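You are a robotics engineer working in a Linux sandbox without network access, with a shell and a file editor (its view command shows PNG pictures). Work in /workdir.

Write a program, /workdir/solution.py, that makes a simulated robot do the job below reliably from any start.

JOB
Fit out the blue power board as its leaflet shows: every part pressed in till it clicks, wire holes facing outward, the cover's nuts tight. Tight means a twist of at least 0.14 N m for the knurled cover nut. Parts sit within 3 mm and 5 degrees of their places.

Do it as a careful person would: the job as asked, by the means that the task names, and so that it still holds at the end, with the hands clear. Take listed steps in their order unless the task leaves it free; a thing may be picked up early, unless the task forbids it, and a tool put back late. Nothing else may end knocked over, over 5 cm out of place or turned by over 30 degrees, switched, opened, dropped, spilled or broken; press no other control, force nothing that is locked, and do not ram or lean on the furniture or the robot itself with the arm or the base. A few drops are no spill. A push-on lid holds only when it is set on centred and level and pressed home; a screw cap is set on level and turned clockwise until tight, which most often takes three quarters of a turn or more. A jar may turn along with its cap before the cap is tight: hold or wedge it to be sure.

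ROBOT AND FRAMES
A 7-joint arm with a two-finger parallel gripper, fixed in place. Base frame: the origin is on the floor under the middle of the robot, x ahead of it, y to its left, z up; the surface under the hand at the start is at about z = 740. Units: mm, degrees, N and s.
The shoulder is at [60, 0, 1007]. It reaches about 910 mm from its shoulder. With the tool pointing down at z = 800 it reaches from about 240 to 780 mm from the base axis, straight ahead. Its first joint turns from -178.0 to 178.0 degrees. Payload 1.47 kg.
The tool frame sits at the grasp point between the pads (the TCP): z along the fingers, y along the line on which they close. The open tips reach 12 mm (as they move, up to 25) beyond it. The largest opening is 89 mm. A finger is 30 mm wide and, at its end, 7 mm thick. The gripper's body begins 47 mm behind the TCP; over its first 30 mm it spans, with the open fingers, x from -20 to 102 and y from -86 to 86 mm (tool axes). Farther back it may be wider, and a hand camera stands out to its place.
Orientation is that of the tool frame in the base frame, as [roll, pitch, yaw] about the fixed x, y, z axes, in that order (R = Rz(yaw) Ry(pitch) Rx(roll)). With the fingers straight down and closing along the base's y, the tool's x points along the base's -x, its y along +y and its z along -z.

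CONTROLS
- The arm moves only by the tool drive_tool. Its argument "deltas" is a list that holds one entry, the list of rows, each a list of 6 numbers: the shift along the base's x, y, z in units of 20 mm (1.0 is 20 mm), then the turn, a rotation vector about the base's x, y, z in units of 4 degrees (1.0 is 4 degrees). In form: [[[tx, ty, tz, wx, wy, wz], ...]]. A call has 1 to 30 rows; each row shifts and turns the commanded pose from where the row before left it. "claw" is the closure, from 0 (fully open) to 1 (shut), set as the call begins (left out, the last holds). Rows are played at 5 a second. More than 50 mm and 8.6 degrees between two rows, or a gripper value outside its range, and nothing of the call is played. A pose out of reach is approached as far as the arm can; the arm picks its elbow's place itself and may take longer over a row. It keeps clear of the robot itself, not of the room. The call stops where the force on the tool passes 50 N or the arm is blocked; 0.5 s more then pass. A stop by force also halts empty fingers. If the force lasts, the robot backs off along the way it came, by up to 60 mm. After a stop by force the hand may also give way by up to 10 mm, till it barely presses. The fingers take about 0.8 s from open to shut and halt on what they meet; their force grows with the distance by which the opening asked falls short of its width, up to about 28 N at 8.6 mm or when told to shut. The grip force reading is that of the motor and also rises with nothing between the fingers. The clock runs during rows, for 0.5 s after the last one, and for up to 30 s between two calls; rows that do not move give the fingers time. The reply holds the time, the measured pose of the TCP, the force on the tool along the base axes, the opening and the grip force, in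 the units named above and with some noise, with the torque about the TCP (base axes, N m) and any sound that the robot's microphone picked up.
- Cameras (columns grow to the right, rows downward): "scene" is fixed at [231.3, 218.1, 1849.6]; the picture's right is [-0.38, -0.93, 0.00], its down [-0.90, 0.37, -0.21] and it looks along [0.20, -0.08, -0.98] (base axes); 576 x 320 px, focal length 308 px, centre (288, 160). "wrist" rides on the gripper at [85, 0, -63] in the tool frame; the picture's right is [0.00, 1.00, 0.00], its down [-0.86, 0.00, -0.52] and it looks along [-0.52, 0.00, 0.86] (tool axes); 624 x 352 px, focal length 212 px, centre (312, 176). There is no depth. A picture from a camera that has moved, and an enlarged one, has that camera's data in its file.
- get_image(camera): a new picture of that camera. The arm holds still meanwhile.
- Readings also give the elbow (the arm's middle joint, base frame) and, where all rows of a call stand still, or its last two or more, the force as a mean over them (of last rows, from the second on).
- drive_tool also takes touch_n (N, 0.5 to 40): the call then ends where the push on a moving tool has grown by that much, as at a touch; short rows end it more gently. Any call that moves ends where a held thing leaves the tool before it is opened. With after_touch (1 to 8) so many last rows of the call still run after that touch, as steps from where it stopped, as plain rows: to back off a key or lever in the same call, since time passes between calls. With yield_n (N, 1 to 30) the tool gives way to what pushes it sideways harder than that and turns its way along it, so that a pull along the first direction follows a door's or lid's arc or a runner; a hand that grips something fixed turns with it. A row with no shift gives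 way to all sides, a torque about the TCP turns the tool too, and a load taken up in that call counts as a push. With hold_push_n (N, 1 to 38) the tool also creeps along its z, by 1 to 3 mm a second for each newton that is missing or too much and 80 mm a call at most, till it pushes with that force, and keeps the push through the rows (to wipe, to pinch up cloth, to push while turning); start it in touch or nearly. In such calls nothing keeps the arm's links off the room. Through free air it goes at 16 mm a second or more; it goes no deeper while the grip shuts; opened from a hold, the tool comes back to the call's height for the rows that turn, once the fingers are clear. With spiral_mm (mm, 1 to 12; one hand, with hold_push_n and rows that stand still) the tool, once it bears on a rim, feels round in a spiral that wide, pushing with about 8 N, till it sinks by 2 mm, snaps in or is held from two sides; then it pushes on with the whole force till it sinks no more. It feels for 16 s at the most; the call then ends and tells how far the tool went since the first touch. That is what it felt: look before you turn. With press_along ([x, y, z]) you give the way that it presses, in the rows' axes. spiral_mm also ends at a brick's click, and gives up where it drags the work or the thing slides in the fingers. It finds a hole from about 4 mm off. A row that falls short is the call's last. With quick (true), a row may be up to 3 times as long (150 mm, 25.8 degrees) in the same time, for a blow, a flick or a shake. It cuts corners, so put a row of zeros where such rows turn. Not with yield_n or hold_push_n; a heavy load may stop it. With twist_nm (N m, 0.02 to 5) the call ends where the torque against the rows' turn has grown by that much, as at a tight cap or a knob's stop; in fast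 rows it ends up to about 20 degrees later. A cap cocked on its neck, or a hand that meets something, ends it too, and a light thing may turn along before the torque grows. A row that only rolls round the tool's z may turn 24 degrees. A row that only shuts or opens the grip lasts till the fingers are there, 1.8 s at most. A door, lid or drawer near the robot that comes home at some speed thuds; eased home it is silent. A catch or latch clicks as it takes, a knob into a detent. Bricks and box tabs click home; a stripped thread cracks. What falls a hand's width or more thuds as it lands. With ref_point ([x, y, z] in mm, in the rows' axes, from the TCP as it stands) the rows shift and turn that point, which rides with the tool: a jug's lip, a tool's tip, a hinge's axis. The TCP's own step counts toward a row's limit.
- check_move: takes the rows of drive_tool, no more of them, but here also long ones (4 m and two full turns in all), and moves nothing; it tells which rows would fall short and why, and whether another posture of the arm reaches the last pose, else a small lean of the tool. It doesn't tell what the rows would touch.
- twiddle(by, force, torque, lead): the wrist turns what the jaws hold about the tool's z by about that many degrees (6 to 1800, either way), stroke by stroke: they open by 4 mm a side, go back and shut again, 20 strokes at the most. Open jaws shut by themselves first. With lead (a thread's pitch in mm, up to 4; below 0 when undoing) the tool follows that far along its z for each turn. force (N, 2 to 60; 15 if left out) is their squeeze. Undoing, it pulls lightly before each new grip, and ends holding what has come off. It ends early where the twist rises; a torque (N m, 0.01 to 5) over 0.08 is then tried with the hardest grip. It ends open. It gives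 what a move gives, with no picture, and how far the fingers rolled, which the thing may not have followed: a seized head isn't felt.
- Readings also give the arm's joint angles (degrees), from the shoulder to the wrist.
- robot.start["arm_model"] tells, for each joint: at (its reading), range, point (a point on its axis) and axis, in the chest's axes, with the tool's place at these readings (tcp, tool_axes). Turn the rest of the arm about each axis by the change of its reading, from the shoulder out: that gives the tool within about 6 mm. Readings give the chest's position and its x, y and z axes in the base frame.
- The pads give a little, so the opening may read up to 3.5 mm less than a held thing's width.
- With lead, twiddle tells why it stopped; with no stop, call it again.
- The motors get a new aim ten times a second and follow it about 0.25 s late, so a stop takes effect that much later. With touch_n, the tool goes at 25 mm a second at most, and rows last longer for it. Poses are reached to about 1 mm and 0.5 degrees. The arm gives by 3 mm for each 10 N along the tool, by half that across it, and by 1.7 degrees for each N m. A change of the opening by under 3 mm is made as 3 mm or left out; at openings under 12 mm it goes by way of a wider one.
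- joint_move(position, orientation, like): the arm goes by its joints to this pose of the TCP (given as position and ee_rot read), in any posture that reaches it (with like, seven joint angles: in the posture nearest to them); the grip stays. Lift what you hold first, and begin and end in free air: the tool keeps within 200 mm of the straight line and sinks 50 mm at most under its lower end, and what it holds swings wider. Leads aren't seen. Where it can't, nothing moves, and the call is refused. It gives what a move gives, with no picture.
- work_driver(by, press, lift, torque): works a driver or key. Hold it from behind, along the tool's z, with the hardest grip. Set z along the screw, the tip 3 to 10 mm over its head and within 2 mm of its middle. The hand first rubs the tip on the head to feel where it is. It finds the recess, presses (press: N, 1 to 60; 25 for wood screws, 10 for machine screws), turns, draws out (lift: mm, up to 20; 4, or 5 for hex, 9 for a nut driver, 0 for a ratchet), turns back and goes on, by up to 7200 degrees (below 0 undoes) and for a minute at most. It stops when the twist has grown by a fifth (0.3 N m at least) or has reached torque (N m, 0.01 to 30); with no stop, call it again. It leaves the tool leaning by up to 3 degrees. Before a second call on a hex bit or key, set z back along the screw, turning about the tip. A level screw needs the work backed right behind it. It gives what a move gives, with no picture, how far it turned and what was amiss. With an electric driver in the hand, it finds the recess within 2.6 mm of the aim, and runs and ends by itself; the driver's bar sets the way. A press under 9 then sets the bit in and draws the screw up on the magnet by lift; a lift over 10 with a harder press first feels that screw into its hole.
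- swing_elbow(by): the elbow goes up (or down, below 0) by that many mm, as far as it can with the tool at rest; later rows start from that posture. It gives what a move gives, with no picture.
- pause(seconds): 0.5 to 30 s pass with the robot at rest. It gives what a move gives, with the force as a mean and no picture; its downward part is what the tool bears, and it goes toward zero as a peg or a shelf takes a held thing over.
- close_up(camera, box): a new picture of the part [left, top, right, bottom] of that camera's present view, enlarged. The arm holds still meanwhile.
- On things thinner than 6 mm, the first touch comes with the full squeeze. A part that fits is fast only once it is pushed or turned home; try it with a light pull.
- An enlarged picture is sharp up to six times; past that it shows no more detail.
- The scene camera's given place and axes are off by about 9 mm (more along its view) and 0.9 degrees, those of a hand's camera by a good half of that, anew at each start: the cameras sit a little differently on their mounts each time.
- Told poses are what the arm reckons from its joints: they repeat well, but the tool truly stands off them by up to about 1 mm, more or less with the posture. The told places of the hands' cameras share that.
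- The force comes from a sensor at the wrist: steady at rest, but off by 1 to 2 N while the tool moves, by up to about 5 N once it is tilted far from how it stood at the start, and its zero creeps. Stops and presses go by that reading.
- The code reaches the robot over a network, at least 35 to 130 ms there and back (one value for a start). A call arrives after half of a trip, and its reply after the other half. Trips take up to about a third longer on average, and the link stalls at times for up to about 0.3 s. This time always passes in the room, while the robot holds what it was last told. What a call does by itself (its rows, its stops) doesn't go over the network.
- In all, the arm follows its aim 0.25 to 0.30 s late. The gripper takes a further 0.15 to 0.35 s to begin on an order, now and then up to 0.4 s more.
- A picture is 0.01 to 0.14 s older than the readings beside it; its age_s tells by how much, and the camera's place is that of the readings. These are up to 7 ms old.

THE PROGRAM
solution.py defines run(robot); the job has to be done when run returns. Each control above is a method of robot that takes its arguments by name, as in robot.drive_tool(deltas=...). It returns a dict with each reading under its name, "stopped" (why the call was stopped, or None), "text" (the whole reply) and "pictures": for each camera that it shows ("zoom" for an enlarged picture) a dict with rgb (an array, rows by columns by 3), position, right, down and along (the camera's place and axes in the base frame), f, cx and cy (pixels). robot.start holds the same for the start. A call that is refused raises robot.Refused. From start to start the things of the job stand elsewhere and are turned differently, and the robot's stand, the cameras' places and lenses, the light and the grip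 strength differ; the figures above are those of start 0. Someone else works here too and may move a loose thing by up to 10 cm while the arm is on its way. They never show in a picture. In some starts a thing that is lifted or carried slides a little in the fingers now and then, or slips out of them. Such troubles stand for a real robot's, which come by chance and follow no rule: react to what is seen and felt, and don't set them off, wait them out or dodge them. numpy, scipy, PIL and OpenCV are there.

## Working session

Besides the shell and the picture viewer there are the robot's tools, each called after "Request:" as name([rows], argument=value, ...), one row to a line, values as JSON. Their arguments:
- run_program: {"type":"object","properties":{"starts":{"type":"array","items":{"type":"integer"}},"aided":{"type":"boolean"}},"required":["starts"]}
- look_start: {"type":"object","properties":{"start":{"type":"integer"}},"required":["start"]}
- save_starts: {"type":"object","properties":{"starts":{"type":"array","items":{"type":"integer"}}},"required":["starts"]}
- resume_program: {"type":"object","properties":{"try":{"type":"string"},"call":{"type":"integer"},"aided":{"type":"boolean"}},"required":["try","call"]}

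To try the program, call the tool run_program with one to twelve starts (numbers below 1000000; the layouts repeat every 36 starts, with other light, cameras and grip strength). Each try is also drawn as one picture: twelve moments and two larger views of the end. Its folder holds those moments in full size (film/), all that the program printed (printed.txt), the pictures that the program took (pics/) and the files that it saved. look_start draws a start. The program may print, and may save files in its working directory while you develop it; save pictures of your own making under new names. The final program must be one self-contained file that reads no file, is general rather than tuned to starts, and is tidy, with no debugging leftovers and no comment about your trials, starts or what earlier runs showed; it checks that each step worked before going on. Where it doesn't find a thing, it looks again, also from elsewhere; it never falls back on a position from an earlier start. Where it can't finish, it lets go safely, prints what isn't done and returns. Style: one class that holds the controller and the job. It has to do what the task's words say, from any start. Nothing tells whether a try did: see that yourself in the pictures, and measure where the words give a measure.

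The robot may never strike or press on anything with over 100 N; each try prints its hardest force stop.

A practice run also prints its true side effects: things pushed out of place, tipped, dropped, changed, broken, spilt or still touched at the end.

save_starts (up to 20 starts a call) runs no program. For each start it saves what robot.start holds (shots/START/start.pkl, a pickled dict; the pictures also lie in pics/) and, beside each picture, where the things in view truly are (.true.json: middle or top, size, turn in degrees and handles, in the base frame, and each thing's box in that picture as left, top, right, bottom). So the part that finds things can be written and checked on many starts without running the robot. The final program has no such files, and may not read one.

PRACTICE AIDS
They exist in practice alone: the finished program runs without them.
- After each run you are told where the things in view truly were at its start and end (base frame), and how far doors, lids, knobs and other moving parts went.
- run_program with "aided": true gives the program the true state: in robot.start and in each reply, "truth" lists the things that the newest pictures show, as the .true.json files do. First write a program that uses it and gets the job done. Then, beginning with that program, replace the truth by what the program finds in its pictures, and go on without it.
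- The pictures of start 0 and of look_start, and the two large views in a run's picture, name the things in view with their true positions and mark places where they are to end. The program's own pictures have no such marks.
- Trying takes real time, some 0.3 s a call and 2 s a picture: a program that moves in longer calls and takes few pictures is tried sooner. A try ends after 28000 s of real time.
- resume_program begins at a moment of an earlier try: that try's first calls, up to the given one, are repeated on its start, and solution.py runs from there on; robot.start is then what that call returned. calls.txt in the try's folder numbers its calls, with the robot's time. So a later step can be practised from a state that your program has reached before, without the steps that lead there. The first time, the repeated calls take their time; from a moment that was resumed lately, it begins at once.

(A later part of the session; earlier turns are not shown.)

```bash
cd /workdir/dev/src; cat h_plan.py
```

```text
# ---------------------------------------------------------------- what stands in the way

def skin(shape):
    """Points all over a shape, with the space about its pins and the lead-ins of its sockets."""
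    if not hasattr(shape, "skin"):
        boxes = shape.boxes.copy()
        boxes[:, 1, 2] = np.maximum(boxes[:, 1, 2], 0)
        if hasattr(shape, "plate"):
            boxes[:, 0, 2] = boxes[:, 1, 2] = boxes[:, 1, 2] + 0.7 * (boxes[:, 1, 2] > 10)
        shape.skin = np.vstack([box_points(box, 0.7) for box in boxes])
    return shape.skin


def widened(heights, reach):
    return cv2.dilate(heights, cv2.getStructuringElement(cv2.MORPH_ELLIPSE, (2 * reach + 1,) * 2))


def footprint(things, margin):
    """Where these things stand, in cells of 4 mm."""
    mask = np.zeros((EXTENT / 4).astype(int), np.uint8)
    for thing in things:
        mask[cells(mask, carry(thing.frame, skin(thing.shape)))] = 1
    return widened(mask, margin // 4) > 0


def strangers(heights, things):
    """What of the carved heights is no known thing's fringe. What has no back to be seen is the
    leaflet, which leans away, or a wall; the rest is low kit."""
    solid = (heights > 0) & ~footprint(things, 8) & (bulky(heights) | ~footprint(things, 16))
    solid = ndimage.binary_opening(solid, np.ones((3, 3)))
    closed = ndimage.binary_closing(np.pad(solid, 4, mode="edge"), np.ones((7, 7)))[4:-4, 4:-4]
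    behind = np.cumsum(np.logical_and.accumulate(closed[::-1], 0)[::-1], 0)
    beside = np.logical_and.accumulate(closed[:, ::-1], 1)[:, ::-1] & (table_grid(4, 0)[..., 1] > 450)
    heights = np.where(behind, 8 + 8.5 * behind, np.minimum(heights, 36) * solid)
    return np.where(beside, 600, heights).astype(np.float32)


def make_terrain(things, foreign):
    """Heights above the table: as they are, and widened for fingers, hand and arm to keep away by."""
    grid = table_grid(4, TABLE)
    before = (grid[..., 0] < 290) & (np.abs(grid[..., 1]) < 450) & bulky(foreign)
    fine = np.roll(np.kron(foreign * ~before, np.ones((4, 4), np.float32)), (-2, -2), (0, 1))
    for thing in things:
        points = carry(thing.frame, skin(thing.shape))
        np.maximum.at(fine, cells(fine, points), (points[:, 2] - TABLE).astype(np.float32))
    coarse = widened(fine, 2)[::4, ::4].copy()
    return Record(fine=fine, snug=widened(fine, 1), roomy=widened(fine, 4), wide=widened(coarse, 4),
                  arm=widened(coarse, 15), room=4 * ndimage.distance_transform_edt((coarse == 0) & ~before),
                  inland=4 * ndimage.distance_transform_edt(foreign == 0))


def clearance(heights, points):
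    """How high the lowest of these points (the last axis but one) is above a map of heights."""
    return (points[..., 2] - TABLE - heights[cells(heights, points)]).min(-1)


def hand_room(terrain, tools, openings, fingers="snug"):
    """How high the hand is above what is under it, at any of these openings."""
    room = np.inf
    for opening in openings:
        tips, rest = hand_points(round(opening))
        room = np.minimum(room, clearance(getattr(terrain, fingers), carry(tools, tips)))
    return np.minimum(room, clearance(terrain.roomy, carry(tools, rest)) - 2.5)


def reachable(arm, terrain, tools):
    """The postures for these tool poses, and which of them the arm can take clear of everything."""
    joints, good = postures(arm, tools)
    return joints, good & (arm_room(arm, terrain, joints) > 0)


def arm_room(arm, terrain, joints):
    points = forward(arm, joints)[1]
    forearm = points[:, 5, None] + np.linspace(0, 1, 5)[:, None] * (points[:, 3] - points[:, 5])[:, None]
    return clearance(terrain.arm, forearm) - 60


# ---------------------------------------------------------------- grasps

FIT, STAND, LAY, FETCH = range(4)
STEEPEST, PAD = 67.5, 15.0


def bearing_spots(shape, frame, closing):
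    """Points of a part's body that the pads may bear on, and the width of a patch of them all."""
    low, high = shape.body
    way = closing @ frame[:3, :3]
    if shape.radial and abs(way[2]) < 0.5:
        return np.linspace(Z * low[2], Z * high[2], 25), high[2] - low[2]
    across = np.argmax(np.abs(way))
    steps = (np.mgrid[:9, :9].reshape(2, -1).T - 4) / 9 * (0.5 if across == 2 else 1)
    spots = np.insert(steps, across, 0, 1) * (high - low)
    return spots + (low + high) / 2, np.sqrt(np.prod(np.delete(np.ptp(spots, axis=0), across))) * 9 / 8


def jaw_options(part):
    """Ways to close the jaws on a part: the direction, the part's pose once they have squared it,
    the corners that they have to span, and a cost."""
    shape, frame = part.shape, part.frame
    body, middle = box_corners(shape.body), carry(frame, shape.body.mean(0))
    if shape.radial:
        level = unit(np.cross(frame[:3, 2], Z + 0.001 * X))
        for angle in range(0, 180, 15):
            closing = turn(frame[:3, 2] * angle) @ level
            if abs(closing[2]) < 0.55:
                yield closing, frame, shape.hulls[0], 3 * abs(closing[2])
    for k in (2,) if shape.radial else (1,) if shape is COVER else (0, 1, 2):
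        axis, corners, cost = frame[:3, k], shape.corners if k == 2 else body, 5.0 * (k == 2)
        slope = abs(90 - angle_between(axis, Z))
        if 3 < slope < 42:
            yield axis, frame, corners, cost + slope / 25
        for skew in (0, -14, 14, -28, 28)[:1 if shape is COVER else 5] * bool(slope < 25):
            closing = turn(Z * skew) @ unit(axis * (1, 1, 0))
            spin = aligning(axis, closing)
            yield (closing, pose(middle - spin @ middle, spin) @ frame, corners,
                   cost + (slope > 3) * (0.5 + slope / 30) + abs(skew) / 6)


def grasp_rotations(closing, axis):
    """The tool's rotations with its jaws along closing, and the way up between its pads."""
    up = unit(Z - closing * closing[2])
    side = np.cross(closing, up)
    along = np.degrees(np.arctan2(axis @ side, axis @ up))
    backs = [np.cos(a) * up + np.sin(a) * side for a in np.radians(np.r_[-67, -60:61:7.5, 67, -64, 64, along])]
    return up, side, np.array([np.c_[np.cross(back, jaws), jaws, -back] for back in backs
                               if angle_between(back, Z) < STEEPEST for jaws in (closing, -closing)])


@lru_cache(maxsize=256)
def hand_corners(opening):
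    return np.vstack([box_corners(box) for box in list(hand_boxes(opening)) + HAND_REAR])


def resting_ways(shape, held, width):
    """How a part can be put down from these holds, which differ by shifts only: the purpose, the side
    that is then up, their costs, and from which of them the hand gets it near enough to the table."""
    sides = [X, -X, unit(X - Z), unit(-X - Z)] if shape is FUSE else [X, -X, Y, -Y]
    if shape.radial:
        sides = [unit(-held[0, 2, :3] * (1, 1, 0) + 1e-6 * X)]
    corners = hand_corners(round(width))
    for purpose, up in [(STAND, Z)] * shape.stands + [(LAY, side) for side in sides] + [(FETCH, -Z)]:
        way = held[0, :3, :3] @ up
        tilt = angle_between(way, -Z)
        if tilt < STEEPEST + 2 and abs(way[1]) < 0.3:
            room = (corners @ way - 2.5 * (corners[:, 2] < -20)).min() - held[:, :3, 3] @ way - (shape.corners @ up).min()
            fall = np.maximum(0, 1.2 * (purpose == STAND) - room)
            cost = 4.5 * purpose + max(0, tilt - 30) / 12 + fall / 2 + (-0.9 < up[2] < 0)
            yield purpose, up, cost, fall < (11 if purpose == LAY else 0.5)


def upright(shape, held):
    """Whether a hold lets the hand stand steeply enough to fit the part from above."""
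    return angle_between(held[:3, 2], -Z) < (36 if shape.pins else 13) and abs(held[1, 2]) < 0.23


def grasps_of(part, arm, terrain):
    """The ways to take a part that seem clear of the terrain, in bundles that differ by shifts only."""
    shape = part.shape
    for closing, squared, corners, cost in jaw_options(part):
        reach = carry(part.frame, corners) @ closing
        width, centre = np.ptp(carry(squared, corners) @ closing), carry(squared, shape.body.mean(0))
        centre = centre + closing * ((reach.min() + reach.max()) / 2 - centre @ closing)
        spots, patch = bearing_spots(shape, squared, closing)
        spots, tip = carry(squared, spots), tip_of(width)
        up, side, rotations = grasp_rotations(closing, squared[:3, 2])
        within_reach = reachable(arm, terrain, pose(centre - rotations[:, :, 2] * tip, rotations))[1]
        top, depths = (spots @ up).max(), np.array([4.5, 7.5, 10, 13, 17, 21.0])
        sag = width / 2 * abs(part.frame[:3, :3] @ (closing @ squared[:3, :3]) @ up)
        offsets = np.arange(-16, 16.1, 1 if shape is FUSE else 2)
        for rotation in rotations[within_reach]:
            drop = PAD * abs(rotation[:, 0] @ up)
            deepest = pose(centre + offsets[:, None] * side + up * (top - depths[-1] + drop - centre @ up)
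                           - rotation[:, 2] * tip, rotation)
            for play, fingers, dear in ((10, "roomy", 0), (9, "snug", 0.8), (4.5, "snug", 2.0)):
                opening = np.ptp(reach) + play
                lift = (0.6 - hand_room(terrain, deepest, (width, opening), fingers)) / up[2]
                lifts = np.maximum(lift[:, None], depths[-1] - depths)
                tools = shifted(deepest[:, None], lifts[..., None] * up)
                local = (spots - up * sag - tools[..., None, :3, 3]) @ rotation
                inset = 2.5 if len(spots) == 25 else 0
                borne = (np.abs(local[..., 0]) < PAD - inset) & (local[..., 2] < tip - 0.3 - inset * drop / PAD)
                size = patch * borne.mean(-1) ** (1 if inset else 0.5)
                aside = np.abs(np.sum(borne * (local[..., 0] - local[..., 0].mean(-1, keepdims=True)), -1)
                               / np.maximum(borne.sum(-1), 1))
                costs = (cost + dear + 14 / np.maximum(size, 0.1) + 3 * np.maximum(0, 4.4 - size) + 0.08 * aside
                         + 0.02 * np.abs(local[..., 0].mean(-1)) + 0.5 * (lift[:, None] > lifts - 0.1)
                         + max(0, angle_between(rotation[:, 2], -Z) - 58) / 16)
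                fresh = np.diff(lifts, prepend=99) < -0.5
                good = (size > 3.2) & fresh & (local[..., 2].min(-1) > tip - 36)
                if good.any():
                    yield Record(tools=tools[good], costs=costs[good], squared=squared, width=width, opening=opening,
                                 up=up, fingers=fingers)
                if lift.min() < 1:
                    break


def seats_of(part, board):
    """The poses in which a part is fitted."""
    yaws = range(0, 360, 30 if part.shape is NUT else part.shape.alike)
    return np.array([board.frame @ part.seat @ flat_pose(0, 0, 0, yaw) for yaw in yaws])


def cheapest(arm, terrain, joints, tools, costs, count=150):
    """The index of the tool pose that costs least, the way there included, among those within reach."""
    order = np.argsort(costs)
    for first in range(0, min(len(order), 6 * count), count):
        batch = order[first:first + count]
        there, good = reachable(arm, terrain, np.concatenate([tools[batch], shifted(tools[batch], Z * 60)]))
        good = good.reshape(2, -1).all(0)
        if good.any():
            total = costs[batch] + np.abs(there[:len(batch)] - joints).max(1) / 120 + strain(arm, there[:len(batch)])
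            return batch[np.argmin(np.where(good, total, np.inf))]
    return None


def strain(arm, joints):
    """A cost for postures near the ends of the joints' ranges."""
    return np.maximum(0, 1 - np.minimum(joints - arm.limits[:, 0], arm.limits[:, 1] - joints).min(1) / 20)


def fitting_costs(scene, part, held, width):
    """For each way that a part may sit (rows) and each of these holds: a cost, which grows with how far
    the hand keeps the part from its seat, and is infinite where the socket wouldn't catch it."""
    shape, tools = part.shape, seats_of(part, scene.fixtures[0])[:, None] @ inverse(held)
    short = -hand_room(scene.terrain, tools, (width, width + 5))
    costs = 1.0 * (hand_room(scene.terrain, shifted(tools, Z * shape.caught), (width + 6,), "roomy") < 0)
    tilt = angle_between(held[:, :3, 2], -Z)
    if shape.pins:
        return np.where(short < shape.caught, costs + tilt / 14 + 0.5 * np.maximum(0, short + 1), np.inf)
    tips = carry(inverse(held), [(side * PAD, 0, tip_of(width)) for side in (-1, 1)])
    return np.where((short < 6) & (tips[..., 2].min(-1) > 1.8), costs + tilt / 3, np.inf)


def seat_for(scene, part, held, width):
    """The pose in which to fit a part that is held so, or None."""
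    if not upright(part.shape, held):
        return None
    frames, costs = seats_of(part, scene.fixtures[0]), fitting_costs(scene, part, held[None], width)[:, 0]
    good = np.isfinite(costs)
    best = cheapest(scene.arm, scene.terrain, scene.joints, shifted(frames[good], Z * 6) @ inverse(held), costs[good])
    return None if best is None else frames[good][best]


def free_spots(scene, count=24):
    """Places on the bare table with room about them, each with a cost; near ones are better."""
    grid, terrain = table_grid(4, TABLE), scene.terrain
    costs = np.maximum(0, 105 - terrain.room) / 25 + np.maximum(0, 130 - terrain.inland) / 50 + 99 * (terrain.room < 36)
    costs += np.abs(length(grid[..., :2]) - 470) / 60
    for end in (scene.fixtures[0].frame, forward(scene.arm, scene.joints[None])[0][0]):
        costs += length(grid[..., :2] - end[:2, 3]) / 350
    spots = []
    for _ in range(count):
        best = np.unravel_index(np.argmin(costs), costs.shape)
        spots.append((grid[best].astype(float), costs[best]))
        costs[length(grid - grid[best]) < 45] = 999
    return [spot for spot in spots if spot[1] < 99]


def next_grasps(shape, frames, up, tilt):
    """For a part at rest with this side up: tool poses, so far off the vertical, that would right it."""
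    centres, tools = carry(frames, shape.body.mean(0)), []
    for way in [Z] if abs(up[2]) < 0.8 else [X, -X, Y, -Y]:
        outward = unit(frames[:, :3, :3] @ way * (1, 1, 0))
        back, jaws = np.sin(np.radians(tilt)) * outward + np.cos(np.radians(tilt)) * Z, np.cross(outward, Z)
        tools.append(pose(centres + back * 22 + Z * 14, np.stack([np.cross(back, jaws), jaws, -back], -1)))
    return np.stack(tools, 1)


def place_for(scene, shape, held, width, up):
    """The pose in which to set a held part down on the table with this side up, or None."""
    terrain = scene.terrain
    rest = pose(Z * -(shape.corners @ up).min(), aligning(up, Z) if up[2] > -0.99 else turn(X * 180))
    rest[:2, 3] -= carry(rest, shape.middle)[:2]
    places = [(flat_pose(*spot, yaw) @ rest, cost) for spot, cost in free_spots(scene) for yaw in range(0, 360, 20)]
    if not places:
        return None
    frames, costs = map(np.array, zip(*places))
    lift = np.maximum(0, -hand_room(terrain, frames @ inverse(held), (width, width + 10), "roomy"))
    lift += 99 * (clearance(terrain.wide, carry(frames, skin(shape)[::len(skin(shape)) // 200])) < -0.5)
    good = lift < min(lift.min(), 13) + 0.5
    frames, costs = shifted(frames, lift[:, None] * Z)[good], costs[good]
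    if up[2] < 0.5 and good.any():
        strains = 0
        for tilt in (57, 66.5):
            ahead = next_grasps(shape, frames, up, tilt)
            joints, fine = reachable(scene.arm, terrain, ahead.reshape(-1, 4, 4))
            fine &= hand_room(terrain, ahead.reshape(-1, 4, 4), (width + 10,), "roomy") > 0
            strains = strains + np.where(fine, 3 * strain(scene.arm, joints), 8).reshape(ahead.shape[:2])
        costs += strains.min(1)
    best = cheapest(scene.arm, terrain, scene.joints, frames @ inverse(held), costs)
    return None if best is None else frames[best]


def choose_grasp(scene, part, to_fit=True):
    """The grasp that brings a part nearest to being fitted, or None."""
    shape, choices = part.shape, []
    for bundle in grasps_of(part, scene.arm, scene.terrain):
        held = inverse(bundle.tools) @ bundle.squared
        risks = bundle.costs + sum(3.0 for failed in part.failed if gap(failed, bundle.tools[0])[1] < 25)
        ways = list(resting_ways(shape, held, bundle.width))
        if to_fit and upright(shape, held[0]):
            cost = fitting_costs(scene, part, held, bundle.width).min(0)
            ways.append((FIT, Z, cost, np.isfinite(cost)))
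        for purpose, _, cost, good in ways:
            total = risks + cost + 2 * part.aims.count(purpose)
            best = np.flatnonzero(good)[np.argsort(total[good])][:3]
            choices += [(total[k], purpose, bundle, bundle.tools[k], held[k], risks[k]) for k in best]
    for cost, purpose, bundle, tool, held, risk in sorted(choices, key=lambda choice: choice[0])[:600]:
        path = shifted(tool, np.array([0, 6, 12, 24, 40])[:, None] * bundle.up)
        if (hand_room(scene.terrain, path, (bundle.opening,), bundle.fingers).min() > 0
                and reachable(scene.arm, scene.terrain, path[::4])[1].all()
                and (purpose != FIT or seat_for(scene, part, held, bundle.width) is not None)):
            return Record(tool=tool, held=held, purpose=purpose, cost=cost, risk=risk, width=bundle.width,
                          opening=bundle.opening, up=bundle.up)
    return None


def choose_drag(scene, part, least):
    """How to draw a part by its top to where it has at least so much more room about it: the pose
    in which the shut fingers bear on it, and the way; or None."""
    shape, terrain = part.shape, scene.terrain
    points = carry(part.frame, skin(shape)[::len(skin(shape)) // 300])
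    middle = carry(part.frame, shape.body.mean(0))
    top = np.r_[middle[:2], points[length(points[:, :2] - middle[:2]) < 4, 2].max(initial=middle[2])]
    walls = -widened(-terrain.fine, 1)
    room = np.minimum(ndimage.distance_transform_edt(terrain.snug - walls < 2), shape.radius + 14)
    spans, drags = np.arange(0, 130, 4.0), []
    for way in turn(Z * np.arange(0, 360, 15)[:, None])[:, :, 0]:
        above = clearance(walls, points + spans[:, None, None] * way)
        ends = middle + spans[:, None] * way
        inland = terrain.inland[cells(terrain.inland, ends)]
        free = np.logical_and.accumulate((above > min(0, above[0]) - 1) & (inland >= min(inland[0], 45)))
        worth = room[cells(room, ends)] - spans / 16 - np.maximum(0, length(ends[:, :2]) - 740) / 4
        best = 3 + np.argmax(np.where(free, worth, -np.inf)[3:])
        if free[best] and worth[best] > worth[0] + least:
            drags.append((worth[best], way * min(spans[best], 32)))
    tilts = np.repeat([0, 22, 40, 55], 18)
    rotations = np.array([hand_down(20 * k) @ turn(Y * tilt) for k, tilt in enumerate(tilts)])
    tools = pose(top - rotations[:, :, 2] * tip_of(0) + rotations[:, :, 0] * 15.7 * (tilts > 0)[:, None], rotations)
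    for _, way in sorted(drags, key=lambda drag: -drag[0]):
        path = shifted(tools[:, None], np.linspace(0, 1, 6)[:, None] * way)
        good = hand_room(terrain, path, (0,)).min(1) > 0.5
        good[good] = reachable(scene.arm, terrain, path[good, -1])[1] if good.any() else []
        best = cheapest(scene.arm, terrain, scene.joints, tools[good], np.abs(tilts[good] - 22) / 15)
        if best is not None:
            return Record(tool=tools[good][best], way=way)
    return None


def on_support(shape, frame, terrain):
    """A pose that was seen to sink into the table or a tray's floor, or to float just over it, put onto it."""
    corners = carry(frame, np.vstack(shape.hulls + [shape.corners[shape.corners[:, 2] < 0]]))
    floor = TABLE + np.minimum(-widened(-terrain.fine, 3)[cells(terrain.fine, corners)], TRAY_TOP)
    sunk = (floor - corners[:, 2]).max()
    return shifted(frame, Z * sunk * (sunk > -1.2))


# ---------------------------------------------------------------- viewpoints and routes

def in_the_open(terrain, tools, opening, load=None):
    """How high the hand, and the points of what it carries, are above all that is near them."""
    points = hand_points(round(opening))[1][::2]
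    points = np.vstack([points, hand_corners(round(opening))] + ([] if load is None else [load]))
    return clearance(terrain.wide, carry(tools, points))


def viewpoints(scene, mount, point, radius, distance, count):
    """Tool poses from which the camera sees a ball about a point from different sides."""
    ways = np.array([turn(Z * azimuth) @ turn(Y * polar)[:, 2] for polar in (12, 32, 46) for azimuth in range(0, 360, 30)])
    spans = np.arange(radius, distance, 3.0)
    hidden_by = -clearance(scene.terrain.snug, point + spans[:, None] * ways[:, None])
    tools, looks, costs = [], [], []
    for way, blocked in zip(ways, hidden_by):
        for yaw in (0, 60, -60, 120, -120, 180):
            for far in (1, 1.3):
                tool = viewing_pose(mount, point + way * distance * far, point, bearing_of(point) + yaw)
                x, y, z = carry(inverse(tool @ mount), point)
                eyes = carry(inverse(tool), point + 0.8 * radius * sphere_points(12))
                if abs(x) < 0.75 * z and -0.6 * z < y < 0.3 * z and not hidden(eyes, mount[:3, 3], hand_boxes(88.8)).any():
                    tools.append(tool), looks.append(way)
                    costs.append(np.clip(blocked + 3, 0, 9) / 3 + 3 * (far - 1) + abs(x / z) / 2)
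    tools, looks, costs = map(np.array, (tools, looks, costs))
    joints, good = reachable(scene.arm, scene.terrain, tools)
    good &= in_the_open(scene.terrain, tools, 88.8) > 25
    chosen, last, spread = [], scene.joints, np.full(len(tools), 48.0)
    for _ in range(count * good.any()):
        total = costs + strain(scene.arm, joints) + np.abs(joints - last).max(1) / 130 - spread / 12
        best = np.argmin(np.where(good, total - (not chosen) * (looks[:, 2] < 0.9), np.inf))
        chosen.append(tools[best])
        last, spread = joints[best], np.minimum(spread, angle_between(looks, looks[best]))
    return chosen


def way_out(scene, tool, opening, load, height):
    """Tool poses that lead up to a height and then away from tall things, ending in the open."""
    above = shifted(tool, Z * max(0, TABLE + height - carry(tool, np.vstack([hand_corners(round(opening)), load]))[:, 2].min()))
    inward = unit((np.array([430, 0, 0]) - above[:3, 3]) * (1, 1, 0))
    tries = shifted(above, np.array([inward * far + Z * up for far in (0, 25, 50, 90, 140) for up in (0, 30)]))
    room = np.minimum(in_the_open(scene.terrain, tries, opening, load) - 15, 0) - 99 * ~reachable(scene.arm, scene.terrain, tries)[1]
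    return [above, tries[np.argmax(room)]]


def route_to(scene, target, opening, load):
    """Postures that lead from the arm's present one to a pose in the open, clear of everything."""
    arm, last, best = scene.arm, postures(scene.arm, target[None])[0][0], (-np.inf, None)
    ends = forward(arm, np.array([scene.joints, last]))[0][:, :3, 3]
    for inward, up in ((0, 0), (40, 50), (100, 120), (170, 220)):
        stops = [bent_to(arm, joints, end * np.r_[[max(1 - inward / length(end[:2]), min(1, 380 / length(end[:2])))] * 2, 1] + Z * up)
                 for joints, end in zip((scene.joints, last), ends)] * bool(up)
        route = [scene.joints]
        for stop in stops + [last]:
            route += joint_route(arm, route[-1], stop)
        path = np.vstack([np.linspace(a, b, int(np.abs(b - a).max() / 4) + 2) for a, b in zip(route, route[1:])])
        room = min(in_the_open(scene.terrain, forward(arm, path)[0], opening, load).min(), arm_room(arm, scene.terrain, path).min() + 20)
        best = max(best, (room, route[1:]), key=lambda pair: pair[0])
        if room > 10:
            break
    return best[1]
```

```bash
cd /workdir/dev/src; cat a_geom.py b_shape.py c_models.py
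```

```text
"""Fits out the blue power board: fuses, cover, nuts, relays, buzzer, module and terminals."""
from functools import lru_cache
from types import SimpleNamespace as Record

import cv2
import numpy as np
from scipy import ndimage
from scipy.optimize import linear_sum_assignment
from scipy.spatial.transform import Rotation

# ---------------------------------------------------------------- poses (4 x 4, mm and degrees)

X, Y, Z = np.eye(3)


def turn(vector):
    """The rotation matrix of a rotation vector, or of several."""
    return Rotation.from_rotvec(vector, degrees=True).as_matrix()


def turn_vector(matrix):
    return Rotation.from_matrix(matrix).as_rotvec(degrees=True)


def pose(position=(0, 0, 0), rotation=None):
    position = np.asarray(position, float)
    rotation = np.eye(3) if rotation is None else np.asarray(rotation)
    out = np.zeros(np.broadcast_shapes(position.shape[:-1], rotation.shape[:-2]) + (4, 4))
    out[..., :3, :3], out[..., :3, 3], out[..., 3, 3] = rotation, position, 1
    return out


def flat_pose(x, y, z, yaw):
    return pose((x, y, z), turn(Z * yaw))


def inverse(frame):
    return np.linalg.inv(frame)


def carry(frame, points):
    """Points of a frame, or of several frames, in the outer frame."""
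    points = np.asarray(points, float)
    shift = frame[..., None, :3, 3] if frame.ndim > 2 and points.ndim > 1 else frame[..., :3, 3]
    if points.ndim == 1:
        return frame[..., :3, :3] @ points + shift
    return points @ np.swapaxes(frame[..., :3, :3], -1, -2) + shift


def shifted(frame, shift):
    return pose(frame[..., :3, 3] + shift, frame[..., :3, :3])


def unit(vector):
    return vector / np.maximum(np.linalg.norm(vector, axis=-1, keepdims=True), 1e-9)


def length(vector):
    return np.linalg.norm(vector, axis=-1)


def angle_between(a, b):
    return np.degrees(np.arccos(np.clip(np.sum(unit(a) * unit(b), -1), -1, 1)))


def yaw_of(frame):
    return np.degrees(np.arctan2(frame[..., 1, 0], frame[..., 0, 0]))


def gap(a, b):
    """How far apart two poses are: mm and degrees."""
    return length(a[:3, 3] - b[:3, 3]), length(turn_vector(a[:3, :3] @ b[:3, :3].T))


def aligning(a, b):
    """The smallest rotation that takes direction a to direction b."""
    return turn(unit(np.cross(a, b)) * angle_between(a, b))


# ---------------------------------------------------------------- shapes
# A shape is a list of sample points on its edges and of the boxes that fill it. A row of edge
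# samples holds: point, tangent, the two faces' normals, fillet radius, kind, length stood for.

CREASE, LIMB, MARK, PIN = range(4)


def edge(a, b, n1, n2, step, kind=CREASE, fillet=0.0):
    a, b = np.asarray(a, float), np.asarray(b, float)
    count = max(1, int(round(length(b - a) / step + 0.013)))
    points = a + (b - a) * ((np.arange(count) + 0.5) / count)[:, None]
    rest = np.r_[unit(b - a), n1, n2, fillet, kind, length(b - a) / count]
    return np.c_[points, np.tile(rest, (count, 1))]


def box_edges(low, high, step, fillet=0.0, floor=True, corner=0.0):
    """The edges of a box; without the floor's if it grows out of something."""
    ends = np.array([low, high], float) + np.array([[fillet], [-fillet]])
    rows = []
    for along in range(3):
        i, j = (along + 1) % 3, (along + 2) % 3
        for si in (0, 1):
            for sj in (0, 1):
                if along == 2 and corner or not floor and (i == 2 and not si or j == 2 and not sj):
                    continue
                a, b = ends[0].copy(), ends[1].copy()
                a[i] = b[i] = ends[si, i]
                a[j] = b[j] = ends[sj, j]
                a[along] += corner
                b[along] -= corner
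                rows.append(edge(a, b, np.eye(3)[i] * (2 * si - 1), np.eye(3)[j] * (2 * sj - 1),
                                 step, CREASE, fillet))
    return np.vstack(rows)


def outline(corners, normal, step, kind=MARK, closed=True):
    """A line drawn on a face, or the rim of a thin blade, which shows from both sides."""
    corners, normal = np.asarray(corners, float), np.asarray(normal, float)
    pairs = list(zip(corners, np.roll(corners, -1, 0)))[:None if closed else -1]
    other = -normal if kind == PIN else normal
    return np.vstack([edge(a, b, normal, other, step, kind) for a, b in pairs])


def rectangle(x, y, z, wide, deep, step):
    signs = np.array([(-1, -1), (1, -1), (1, 1), (-1, 1)]) / 2
    return outline([(x + a * wide, y + b * deep, z) for a, b in signs], Z, step)


def circle(x, y, z, radius, step, normal=Z, rim=False, fillet=0.0):
    count = max(8, int(round(2 * np.pi * round(radius) / step)))
    a = np.arange(count) * 2 * np.pi / count
    out = np.c_[np.cos(a), np.sin(a), np.zeros(count)]
    face = np.tile(normal, (count, 1))
    points = np.array([x, y, z]) + out * (radius - fillet) - face * fillet
    rest = np.tile([fillet, CREASE if rim else MARK, 2 * np.pi * radius / count], (count, 1))
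    return np.c_[points, np.cross(Z, out), face, out if rim else face, rest]


def cylinder_edges(x, y, z0, z1, radius, step, fillet=0.0, floor=True):
    rows = [circle(x, y, z1, radius, step, Z, True, fillet)]
    if floor:
        rows.append(circle(x, y, z0, radius, step, -Z, True, fillet))
    for a in np.arange(0, 360, 15):
        at = np.array([x, y, 0]) + turn(Z * a)[:, 0] * radius
        rows.append(edge(at + Z * (z0 + fillet), at + Z * (z1 - fillet), turn(Z * (a - 7.5))[:, 0],
                         turn(Z * (a + 7.5))[:, 0], step, LIMB))
    return np.vstack(rows)


def block(x, y, z0, z1, wide, deep):
    return [(x - wide / 2, y - deep / 2, z0), (x + wide / 2, y + deep / 2, z1)]


def disc_blocks(x, y, z0, z1, radius):
    """Boxes that together nearly fill a cylinder."""
    return [block(x, y, z0, z1, 2 * radius * np.cos(a), 2 * radius * np.sin(a))
            for a in np.radians([20, 45, 70])]


def box_points(box, step):
    """Points on the faces of a box."""
    low, high = np.asarray(box, float)
    lines = [np.linspace(a, b, max(2, int(np.ceil((b - a) / step)) + 1)) for a, b in zip(low, high)]
    points = np.stack(np.meshgrid(*lines), -1).reshape(-1, 3)
    return points[((points == low) | (points == high)).any(1)]


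def make_shape(rows, boxes, **extra):
    rows = np.vstack(rows)
    return Record(points=rows[:, :3], tangent=rows[:, 3:6], n1=rows[:, 6:9], n2=rows[:, 9:12],
                  fillet=rows[:, 12], kind=rows[:, 13].astype(int), span=rows[:, 14],
                  boxes=np.array(boxes, float).reshape(-1, 2, 3), **extra)


def hidden(points, eye, boxes, shrink=0.25):
    """Which points lie behind or in one of the boxes, seen from the eye."""
    if not len(boxes) or not len(points):
        return np.zeros(len(points), bool)
    ray = (eye - points).astype(np.float32)
    ray[np.abs(ray) < 1e-6] = 1e-6
    near = np.zeros((len(points), len(boxes)), np.float32)
    far = np.ones_like(near)
    for k in range(3):
        a = (boxes[:, 0, k] + shrink - points[:, k, None]).astype(np.float32) / ray[:, k, None]
        b = (boxes[:, 1, k] - shrink - points[:, k, None]).astype(np.float32) / ray[:, k, None]
        near, far = np.maximum(near, np.minimum(a, b)), np.minimum(far, np.maximum(a, b))
    return (near < far).any(1)


def seen_edges(shape, eye):
    """The edge samples that show from the eye (shape's frame): index, point, is it a contour."""
    ray = unit(eye - shape.points)
    f1, f2 = np.sum(shape.n1 * ray, 1), np.sum(shape.n2 * ray, 1)
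    contour = f1 * f2 <= 0
    shown = np.maximum(f1, f2) > np.where(shape.kind == MARK, 0.2, 0)
    shown &= (contour | (shape.kind != LIMB)) & (np.abs(np.sum(shape.tangent * ray, 1)) < 0.96)
    index = np.flatnonzero(shown)
    middle = unit(shape.n1[index] + shape.n2[index])
    side = unit(np.cross(ray[index], shape.tangent[index]))
    side *= np.sign(np.sum(side * middle, 1))[:, None]
    fillet = shape.fillet[index, None]
    points = shape.points[index] + np.where(contour[index, None], side, middle) * fillet
    clear = ~hidden(shape.points[index] + (shape.n1[index] + shape.n2[index]) * fillet, eye, shape.boxes)
    return index[clear], points[clear], contour[index[clear]]


# ---------------------------------------------------------------- the kit
# The board's frame lies on the table under its middle, with x along the rows as the leaflet shows
# them and y toward the relays. A part's frame is in the middle of its body's underside, and has
# the board's axes once the part is fitted.

TABLE = 740.0
FUSE_SEATS = [(-86 + 24 * k, 0, 17.0) for k in range(6)]
RELAY_SEATS = [(-98 + 46 * k, 47, 21.1) for k in range(4)]
BUZZER_SEAT, MODULE_SEAT = (100, -8, 16.6), (94, 42, 17.3)
TERMINAL_SOCKETS = {6: (-90, -48, 16.2), 2: (-45, -48, 16.2), 4: (-2, -48, 16.2), 3: (42, -48, 16.2),
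                    5: (90, -48, 16.2)}
STUDS, STUD_TOP, SHOULDER, COVER_REST = (-113, 61), 50.0, 33.6, 21.6
POCKETS = {3: (-52, -35), 2: (0, -35), 4: (52, -35), 6: (-42, 12), 5: (42, 12)}
TRAY_TOP, POCKET_TOP = 6.0, 15.0


def solid_shape(solids, rows, step, extra=(), **more):
    """A shape of boxes, each with the options of its edges, and of further edges and boxes."""
    edges = [box_edges(*box, step, **options) for box, options in solids]
    return make_shape(edges + rows, [box for box, _ in solids] + list(extra), **more)


def board_shape():
    solids = [(block(0, 0, 0, 6, 256, 146), dict(corner=7, fillet=0.5)),
              (block(0, 0, 6, 7.6, 246, 136), dict(corner=2, floor=False))]
    sockets = [(seat, 30) for seat in RELAY_SEATS] + [(seat, 21) for seat in FUSE_SEATS]
    for (x, y, z), wide in sockets + [(MODULE_SEAT, 38), (BUZZER_SEAT, 21.7)]:
        solids.append((block(x, y, 7.6, z, wide, wide), dict(fillet=0.3)))
    rows = [rectangle(x, y + side, z, 1.7, 6.0, 3) for x, y, z in FUSE_SEATS for side in (-4.6, 4.6)]
    for poles, (x, y, z) in TERMINAL_SOCKETS.items():
        solids.append((block(x, y, 7.6, z, 5.08 * poles + 7.3, 12.4), {}))
        rows.append(rectangle(x, y, z, 5.08 * poles + 3.5, 8.6, 3))
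    rows += [cylinder_edges(x, 0, SHOULDER, STUD_TOP, 2.5, 3, 0.8, False) for x in STUDS]
    rows += [circle(x, y, 9.2, 2.9, 2) for x in (-117, 117) for y in (-62, 62)]
    posts = [box for x in STUDS for box in disc_blocks(x, 0, 7.6, SHOULDER, 4.7) + disc_blocks(x, 0, 7, STUD_TOP, 2.5)]
    colours = {1: "blue", **{len(solids) - 1 - k: "green" for k in range(len(TERMINAL_SOCKETS))}}
    return solid_shape(solids, rows, 3, posts, size=(256, 146), plate=solid_shape(solids[:1], [], 4), nests=[],
                       colours=colours)


def tray_shape(size, nests, pegs=()):
    solids = [(block(0, 0, 0, TRAY_TOP, *size), dict(corner=7, fillet=0.5))]
    solids += [(block(x, y, TRAY_TOP, z, wide + 7.2, deep + 7.2), dict(floor=False)) for x, y, z, wide, deep in nests]
    solids += [(block(x, y, TRAY_TOP, 9.5, 3.4, 3.4), dict(floor=False)) for x, y in pegs]
    return solid_shape(solids, [rectangle(*nest, 3) for nest in nests], 3, size=size,
                       plate=solid_shape(solids[:1], [], 4), nests=nests)


def box_corners(box):
    return np.array([(x, y, z) for x in np.array(box)[:, 0] for y in np.array(box)[:, 1] for z in np.array(box)[:, 2]], float)


def part_shape(solids, rows, step, extra=(), body=None, hulls=None, alike=360, blades=(), metal=None, radial=False,
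               stands=True, caught=0.0):
    """A part. Its body is what the jaws take, its hulls have its colour and its blades the metal's.
    It looks the same when turned about its z by alike degrees; if radial, its body is round.
    Its socket keeps it upright once it is no more than caught above its seat."""
    shape = solid_shape(solids, rows + list(blades), step, extra, alike=alike, metal=metal, radial=radial,
                        stands=stands, caught=caught, blades=[samples[:, :3] for samples in blades])
    shape.body = np.array(body or solids[0][0], float)
    shape.hulls = hulls or [box_corners(shape.body)]
    shape.corners = np.vstack([box_corners(box) for box in shape.boxes])
    shape.middle = (shape.corners.min(0) + shape.corners.max(0)) / 2
    shape.core = 0.6 * box_corners(shape.body) + 0.4 * shape.body.mean(0)
    shape.radius = length(shape.corners - shape.middle).max()
    shape.pins = -shape.corners[:, 2].min()
    return shape


def drum(z0, z1, radius):
    return [np.vstack([circle(0, 0, z, radius, 4)[:, :3] for z in (z0, z1)])]


def blade(x, y, along, wide, long, tip, taper):
    bends = [(-wide, 0), (-wide, taper - long), (-tip, -long), (tip, -long), (wide, taper - long), (wide, 0)]
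    return outline([(x, y, 0) + along * a / 2 + Z * z for a, z in bends], np.cross(along, Z), 1.5, PIN, False)


def fuse_shape():
    solids = [(block(0, 0, 0, 10, 4.3, 18.5), dict(fillet=0.3)), (block(0, 0, 10, 12.3, 5.6, 19.1), dict(fillet=0.3))]
    blades = [blade(0, y, Y, 5.1, 6.6, 3.2, 1.6) for y in (-4.7, 4.7)]
    return part_shape(solids, [], 1.5, [block(0, 0, -6.6, 0, 0.45, 14.5)], block(0, 0, 0, 12.3, 5, 19), alike=180,
                      blades=blades, metal="grey", stands=False, caught=4.6)


def relay_shape():
    spots = [(-8.5, 0, Y), (8.5, 0, Y), (0, 8, X), (0, -8, Y)]
    return part_shape([(block(0, 0, 0, 25, 28, 28), dict(fillet=1.1))], [rectangle(0, -10.15, 25, 22, 3.2, 1.5)], 2,
                      [block(0, -1.4, -11, -10.6, 18, 20)], metal="brass", caught=5.5,
                      blades=[blade(x, y, way, 6.5, 11, 4.5, 1.3) for x, y, way in spots])


def terminal_shape(poles):
    long = 3.8 + 5.08 * poles
    solids = [(block(0, 0, 0, 14, long, 15), dict(fillet=0.7)), (block(0, 2, -6.6, 0, long - 1.8, 7.1), {})]
    tip = outline([(a * (long / 2 - 1.9), 2 + b * 2.55, -7.9) for a, b in ((-1, -1), (1, -1), (1, 1), (-1, 1))], -Z, 1.5)
    holes = [outline([(x - 1.5, -7.5, 4), (x + 1.5, -7.5, 4), (x + 1.5, -7.5, 8.6), (x - 1.5, -7.5, 8.6)], -Y, 1.5)
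             for x in 5.08 * (np.arange(poles) - (poles - 1) / 2)]
    return part_shape(solids, [tip] + holes, 1.5, [block(0, 2, -7.9, -6.6, long - 3.8, 5.1)], stands=False, caught=3.5,
                      hulls=[box_corners(solids[0][0]), box_corners(block(0, 2, -7.6, 0, long - 2, 6.9))])


def module_shape():
    fins = [(block(4.69 * k, 3.55, 10.2, 22.15, 1.5, 32.7), dict(floor=False)) for k in range(-4, 5)]
    pins = [cylinder_edges(x, y, -5.9, 0, 1, 1.5) for x, y in ((-12, 12), (-12, -12), (12, 5), (12, -5))]
    return part_shape([(block(0, 0, 0, 10.2, 40, 40), dict(fillet=0.85))] + fins, pins, 2.5,
                      [block(0, 0, -5.9, -5.5, 26, 26)], block(0, 0, 0, 22.15, 40, 40), caught=3.0)


def buzzer_shape():
    rows = [cylinder_edges(0, 0, 0, 15, 11.9, 2, 0.9), circle(0, 0, 15, 2, 1.5)]
    rows += [cylinder_edges(x, 0, -6, 0, 0.8, 1.5) for x in (-6, 6)]
    return part_shape([], rows, 2, disc_blocks(0, 0, 0, 15, 11.9) + [block(0, 0, -6, -5.6, 13.6, 1.6)],
                      block(0, 0, 0, 15, 23.8, 23.8), drum(0, 15, 11.8), 180, radial=True, caught=3.0)


def nut_shape():
    rows = [cylinder_edges(0, 0, 3.4, 12.4, 11.06, 2), circle(0, 0, 12.4, 2.5, 1.5), circle(0, 0, 0, 2.5, 1.5, -Z),
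            cylinder_edges(0, 0, 0, 3.4, 5.5, 2)]
    return part_shape([], rows, 2, disc_blocks(0, 0, 3.4, 12.4, 11.06) + disc_blocks(0, 0, 0, 3.4, 5.5),
                      block(0, 0, 3.4, 12.4, 22, 22), drum(3.4, 12.4, 11.06), 10, radial=True)


def cover_shape():
    rim = outline([(-97, -17, 15), (97, -17, 15), (97, 17, 15), (-97, 17, 15)], Z, 3, PIN)
    holes = [circle(x, 0, 15, 3, 1) for x in (-87, 87)]
    shape = part_shape([], [rim] + holes, 3, [block(0, 0, 0, 15, 194, 34)], block(0, 0, 0, 15, 194, 34), alike=180)
    shape.kind[:] = MARK
    return shape


BOARD = board_shape()
SMALL_TRAY = tray_shape((170, 216), [(-60 + 24 * k, -82, 13.6, 1.7, 15.8) for k in range(6)]
                        + [(x, y, POCKET_TOP, 2.7 + 5.08 * poles, 7.8) for poles, (x, y) in POCKETS.items()],
                        [(-30, 72), (30, 72)])
RELAY_TRAY = tray_shape((152, 200), [(x, y, 18, 22.6, 24.5) for x in (-38, 38) for y in (-70, -5)]
                        + [(-38, 62.5, 13.5, 28, 28), (38, 62.5, 13.5, 15.8, 3.6)])
FUSE, RELAY, MODULE, BUZZER, NUT, COVER = (fuse_shape(), relay_shape(), module_shape(), buzzer_shape(), nut_shape(),
                                           cover_shape())
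TERMINALS = {poles: terminal_shape(poles) for poles in TERMINAL_SOCKETS}


def job_parts():
    """The leaflet's steps, each a list of parts with their seats on the board."""
    def part(name, shape, colour, seat):
        return Record(name=name, shape=shape, colour=colour, seat=pose(seat), frame=None, fitted=False,
                      refuted=[], failed=[], aims=[], rounds=0)

    fuses = zip(("purple", "orange", "brown", "red", "blue", "yellow"), FUSE_SEATS)
    relays = zip(("black", "grey", "yellow", "teal"), RELAY_SEATS)
    return [[part(f"{colour} fuse", FUSE, colour, seat) for colour, seat in fuses],
            [part("cover", COVER, None, (np.mean(STUDS), 0, COVER_REST))],
            [part(f"{side} nut", NUT, "brass", (x, 0, COVER_REST + 15)) for side, x in zip(("left", "right"), STUDS)],
            [part(f"{colour} relay", RELAY, colour, seat) for colour, seat in relays],
            [part("buzzer", BUZZER, "black", BUZZER_SEAT), part("module", MODULE, "grey", MODULE_SEAT)],
            [part(f"{poles} pole terminal", TERMINALS[poles], "green", socket - 2 * Y)
             for poles, socket in TERMINAL_SOCKETS.items()]]


# ---------------------------------------------------------------- the hand, in the tool's frame

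def tip_of(opening):
    """How far the fingertips reach beyond the TCP; they move on an arc."""
    return np.sqrt(55 ** 2 - (opening / 2 - 9) ** 2) - 29.9


@lru_cache(maxsize=256)
def hand_boxes(opening):
    half, tip = opening / 2, tip_of(opening)
    side = [(15.7, half, half + 7, tip - 40, tip), (10.5, half + 7, half + 13, tip - 40, tip - 10.5),
            (18, half + 2, half + 20, tip - 55, tip - 38), (18, min(half, 14), half + 36, -77, tip - 54)]
    boxes = [[(-x, min(s * a, s * b), z0), (x, max(s * a, s * b), z1)] for x, a, b, z0, z1 in side for s in (-1, 1)]
    return np.array(boxes + [[(-20, -52, -77), (20, 52, -50)]])


HAND_REAR = [[(45, -24, -105), (104, 24, -48)], [(-42, -52, -150), (38, 52, -77)], [(-54.5, -28, -135), (-42, 28, -78)],
             [(-46, -46, -250), (46, 46, -150)]]


@lru_cache(maxsize=256)
def hand_points(opening):
    """Points all over the fingers, and over the rest of the hand with the camera and the flange."""
    boxes = list(hand_boxes(opening)) + HAND_REAR
    tips = np.vstack([box_points(box, 2.4) for box in boxes[:4]])
    rest = np.vstack([box_points(box, 7 if k < 8 else 12) for k, box in enumerate(boxes[4:])])
    return tips[(tips[:, 2] > tips[:, 2].max() - 22) | (np.arange(len(tips)) % 3 == 0)], rest


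def finger_shape(opening):
    """Those edges of the fingers that stand out against what lies behind them."""
    half, tip, rows = opening / 2, tip_of(opening), []
    for s in (-1, 1):
        rows += [edge((-14.6, s * half, tip - 32), (-14.6, s * half, tip - 5), -X, -s * Y, 1.5),
                 edge((-11, s * half, tip - 0.6), (11, s * half, tip - 0.6), Z, -s * Y, 1.5),
                 edge((15.7, s * (half + 6.9), tip - 9), (15.7, s * (half + 6.9), tip - 4), X, s * Y, 1),
                 edge((14.7, s * (half + 2.5), tip - 0.4), (14.7, s * (half + 5.5), tip - 0.4), X, Z, 1)]
    return make_shape(rows, [])
```

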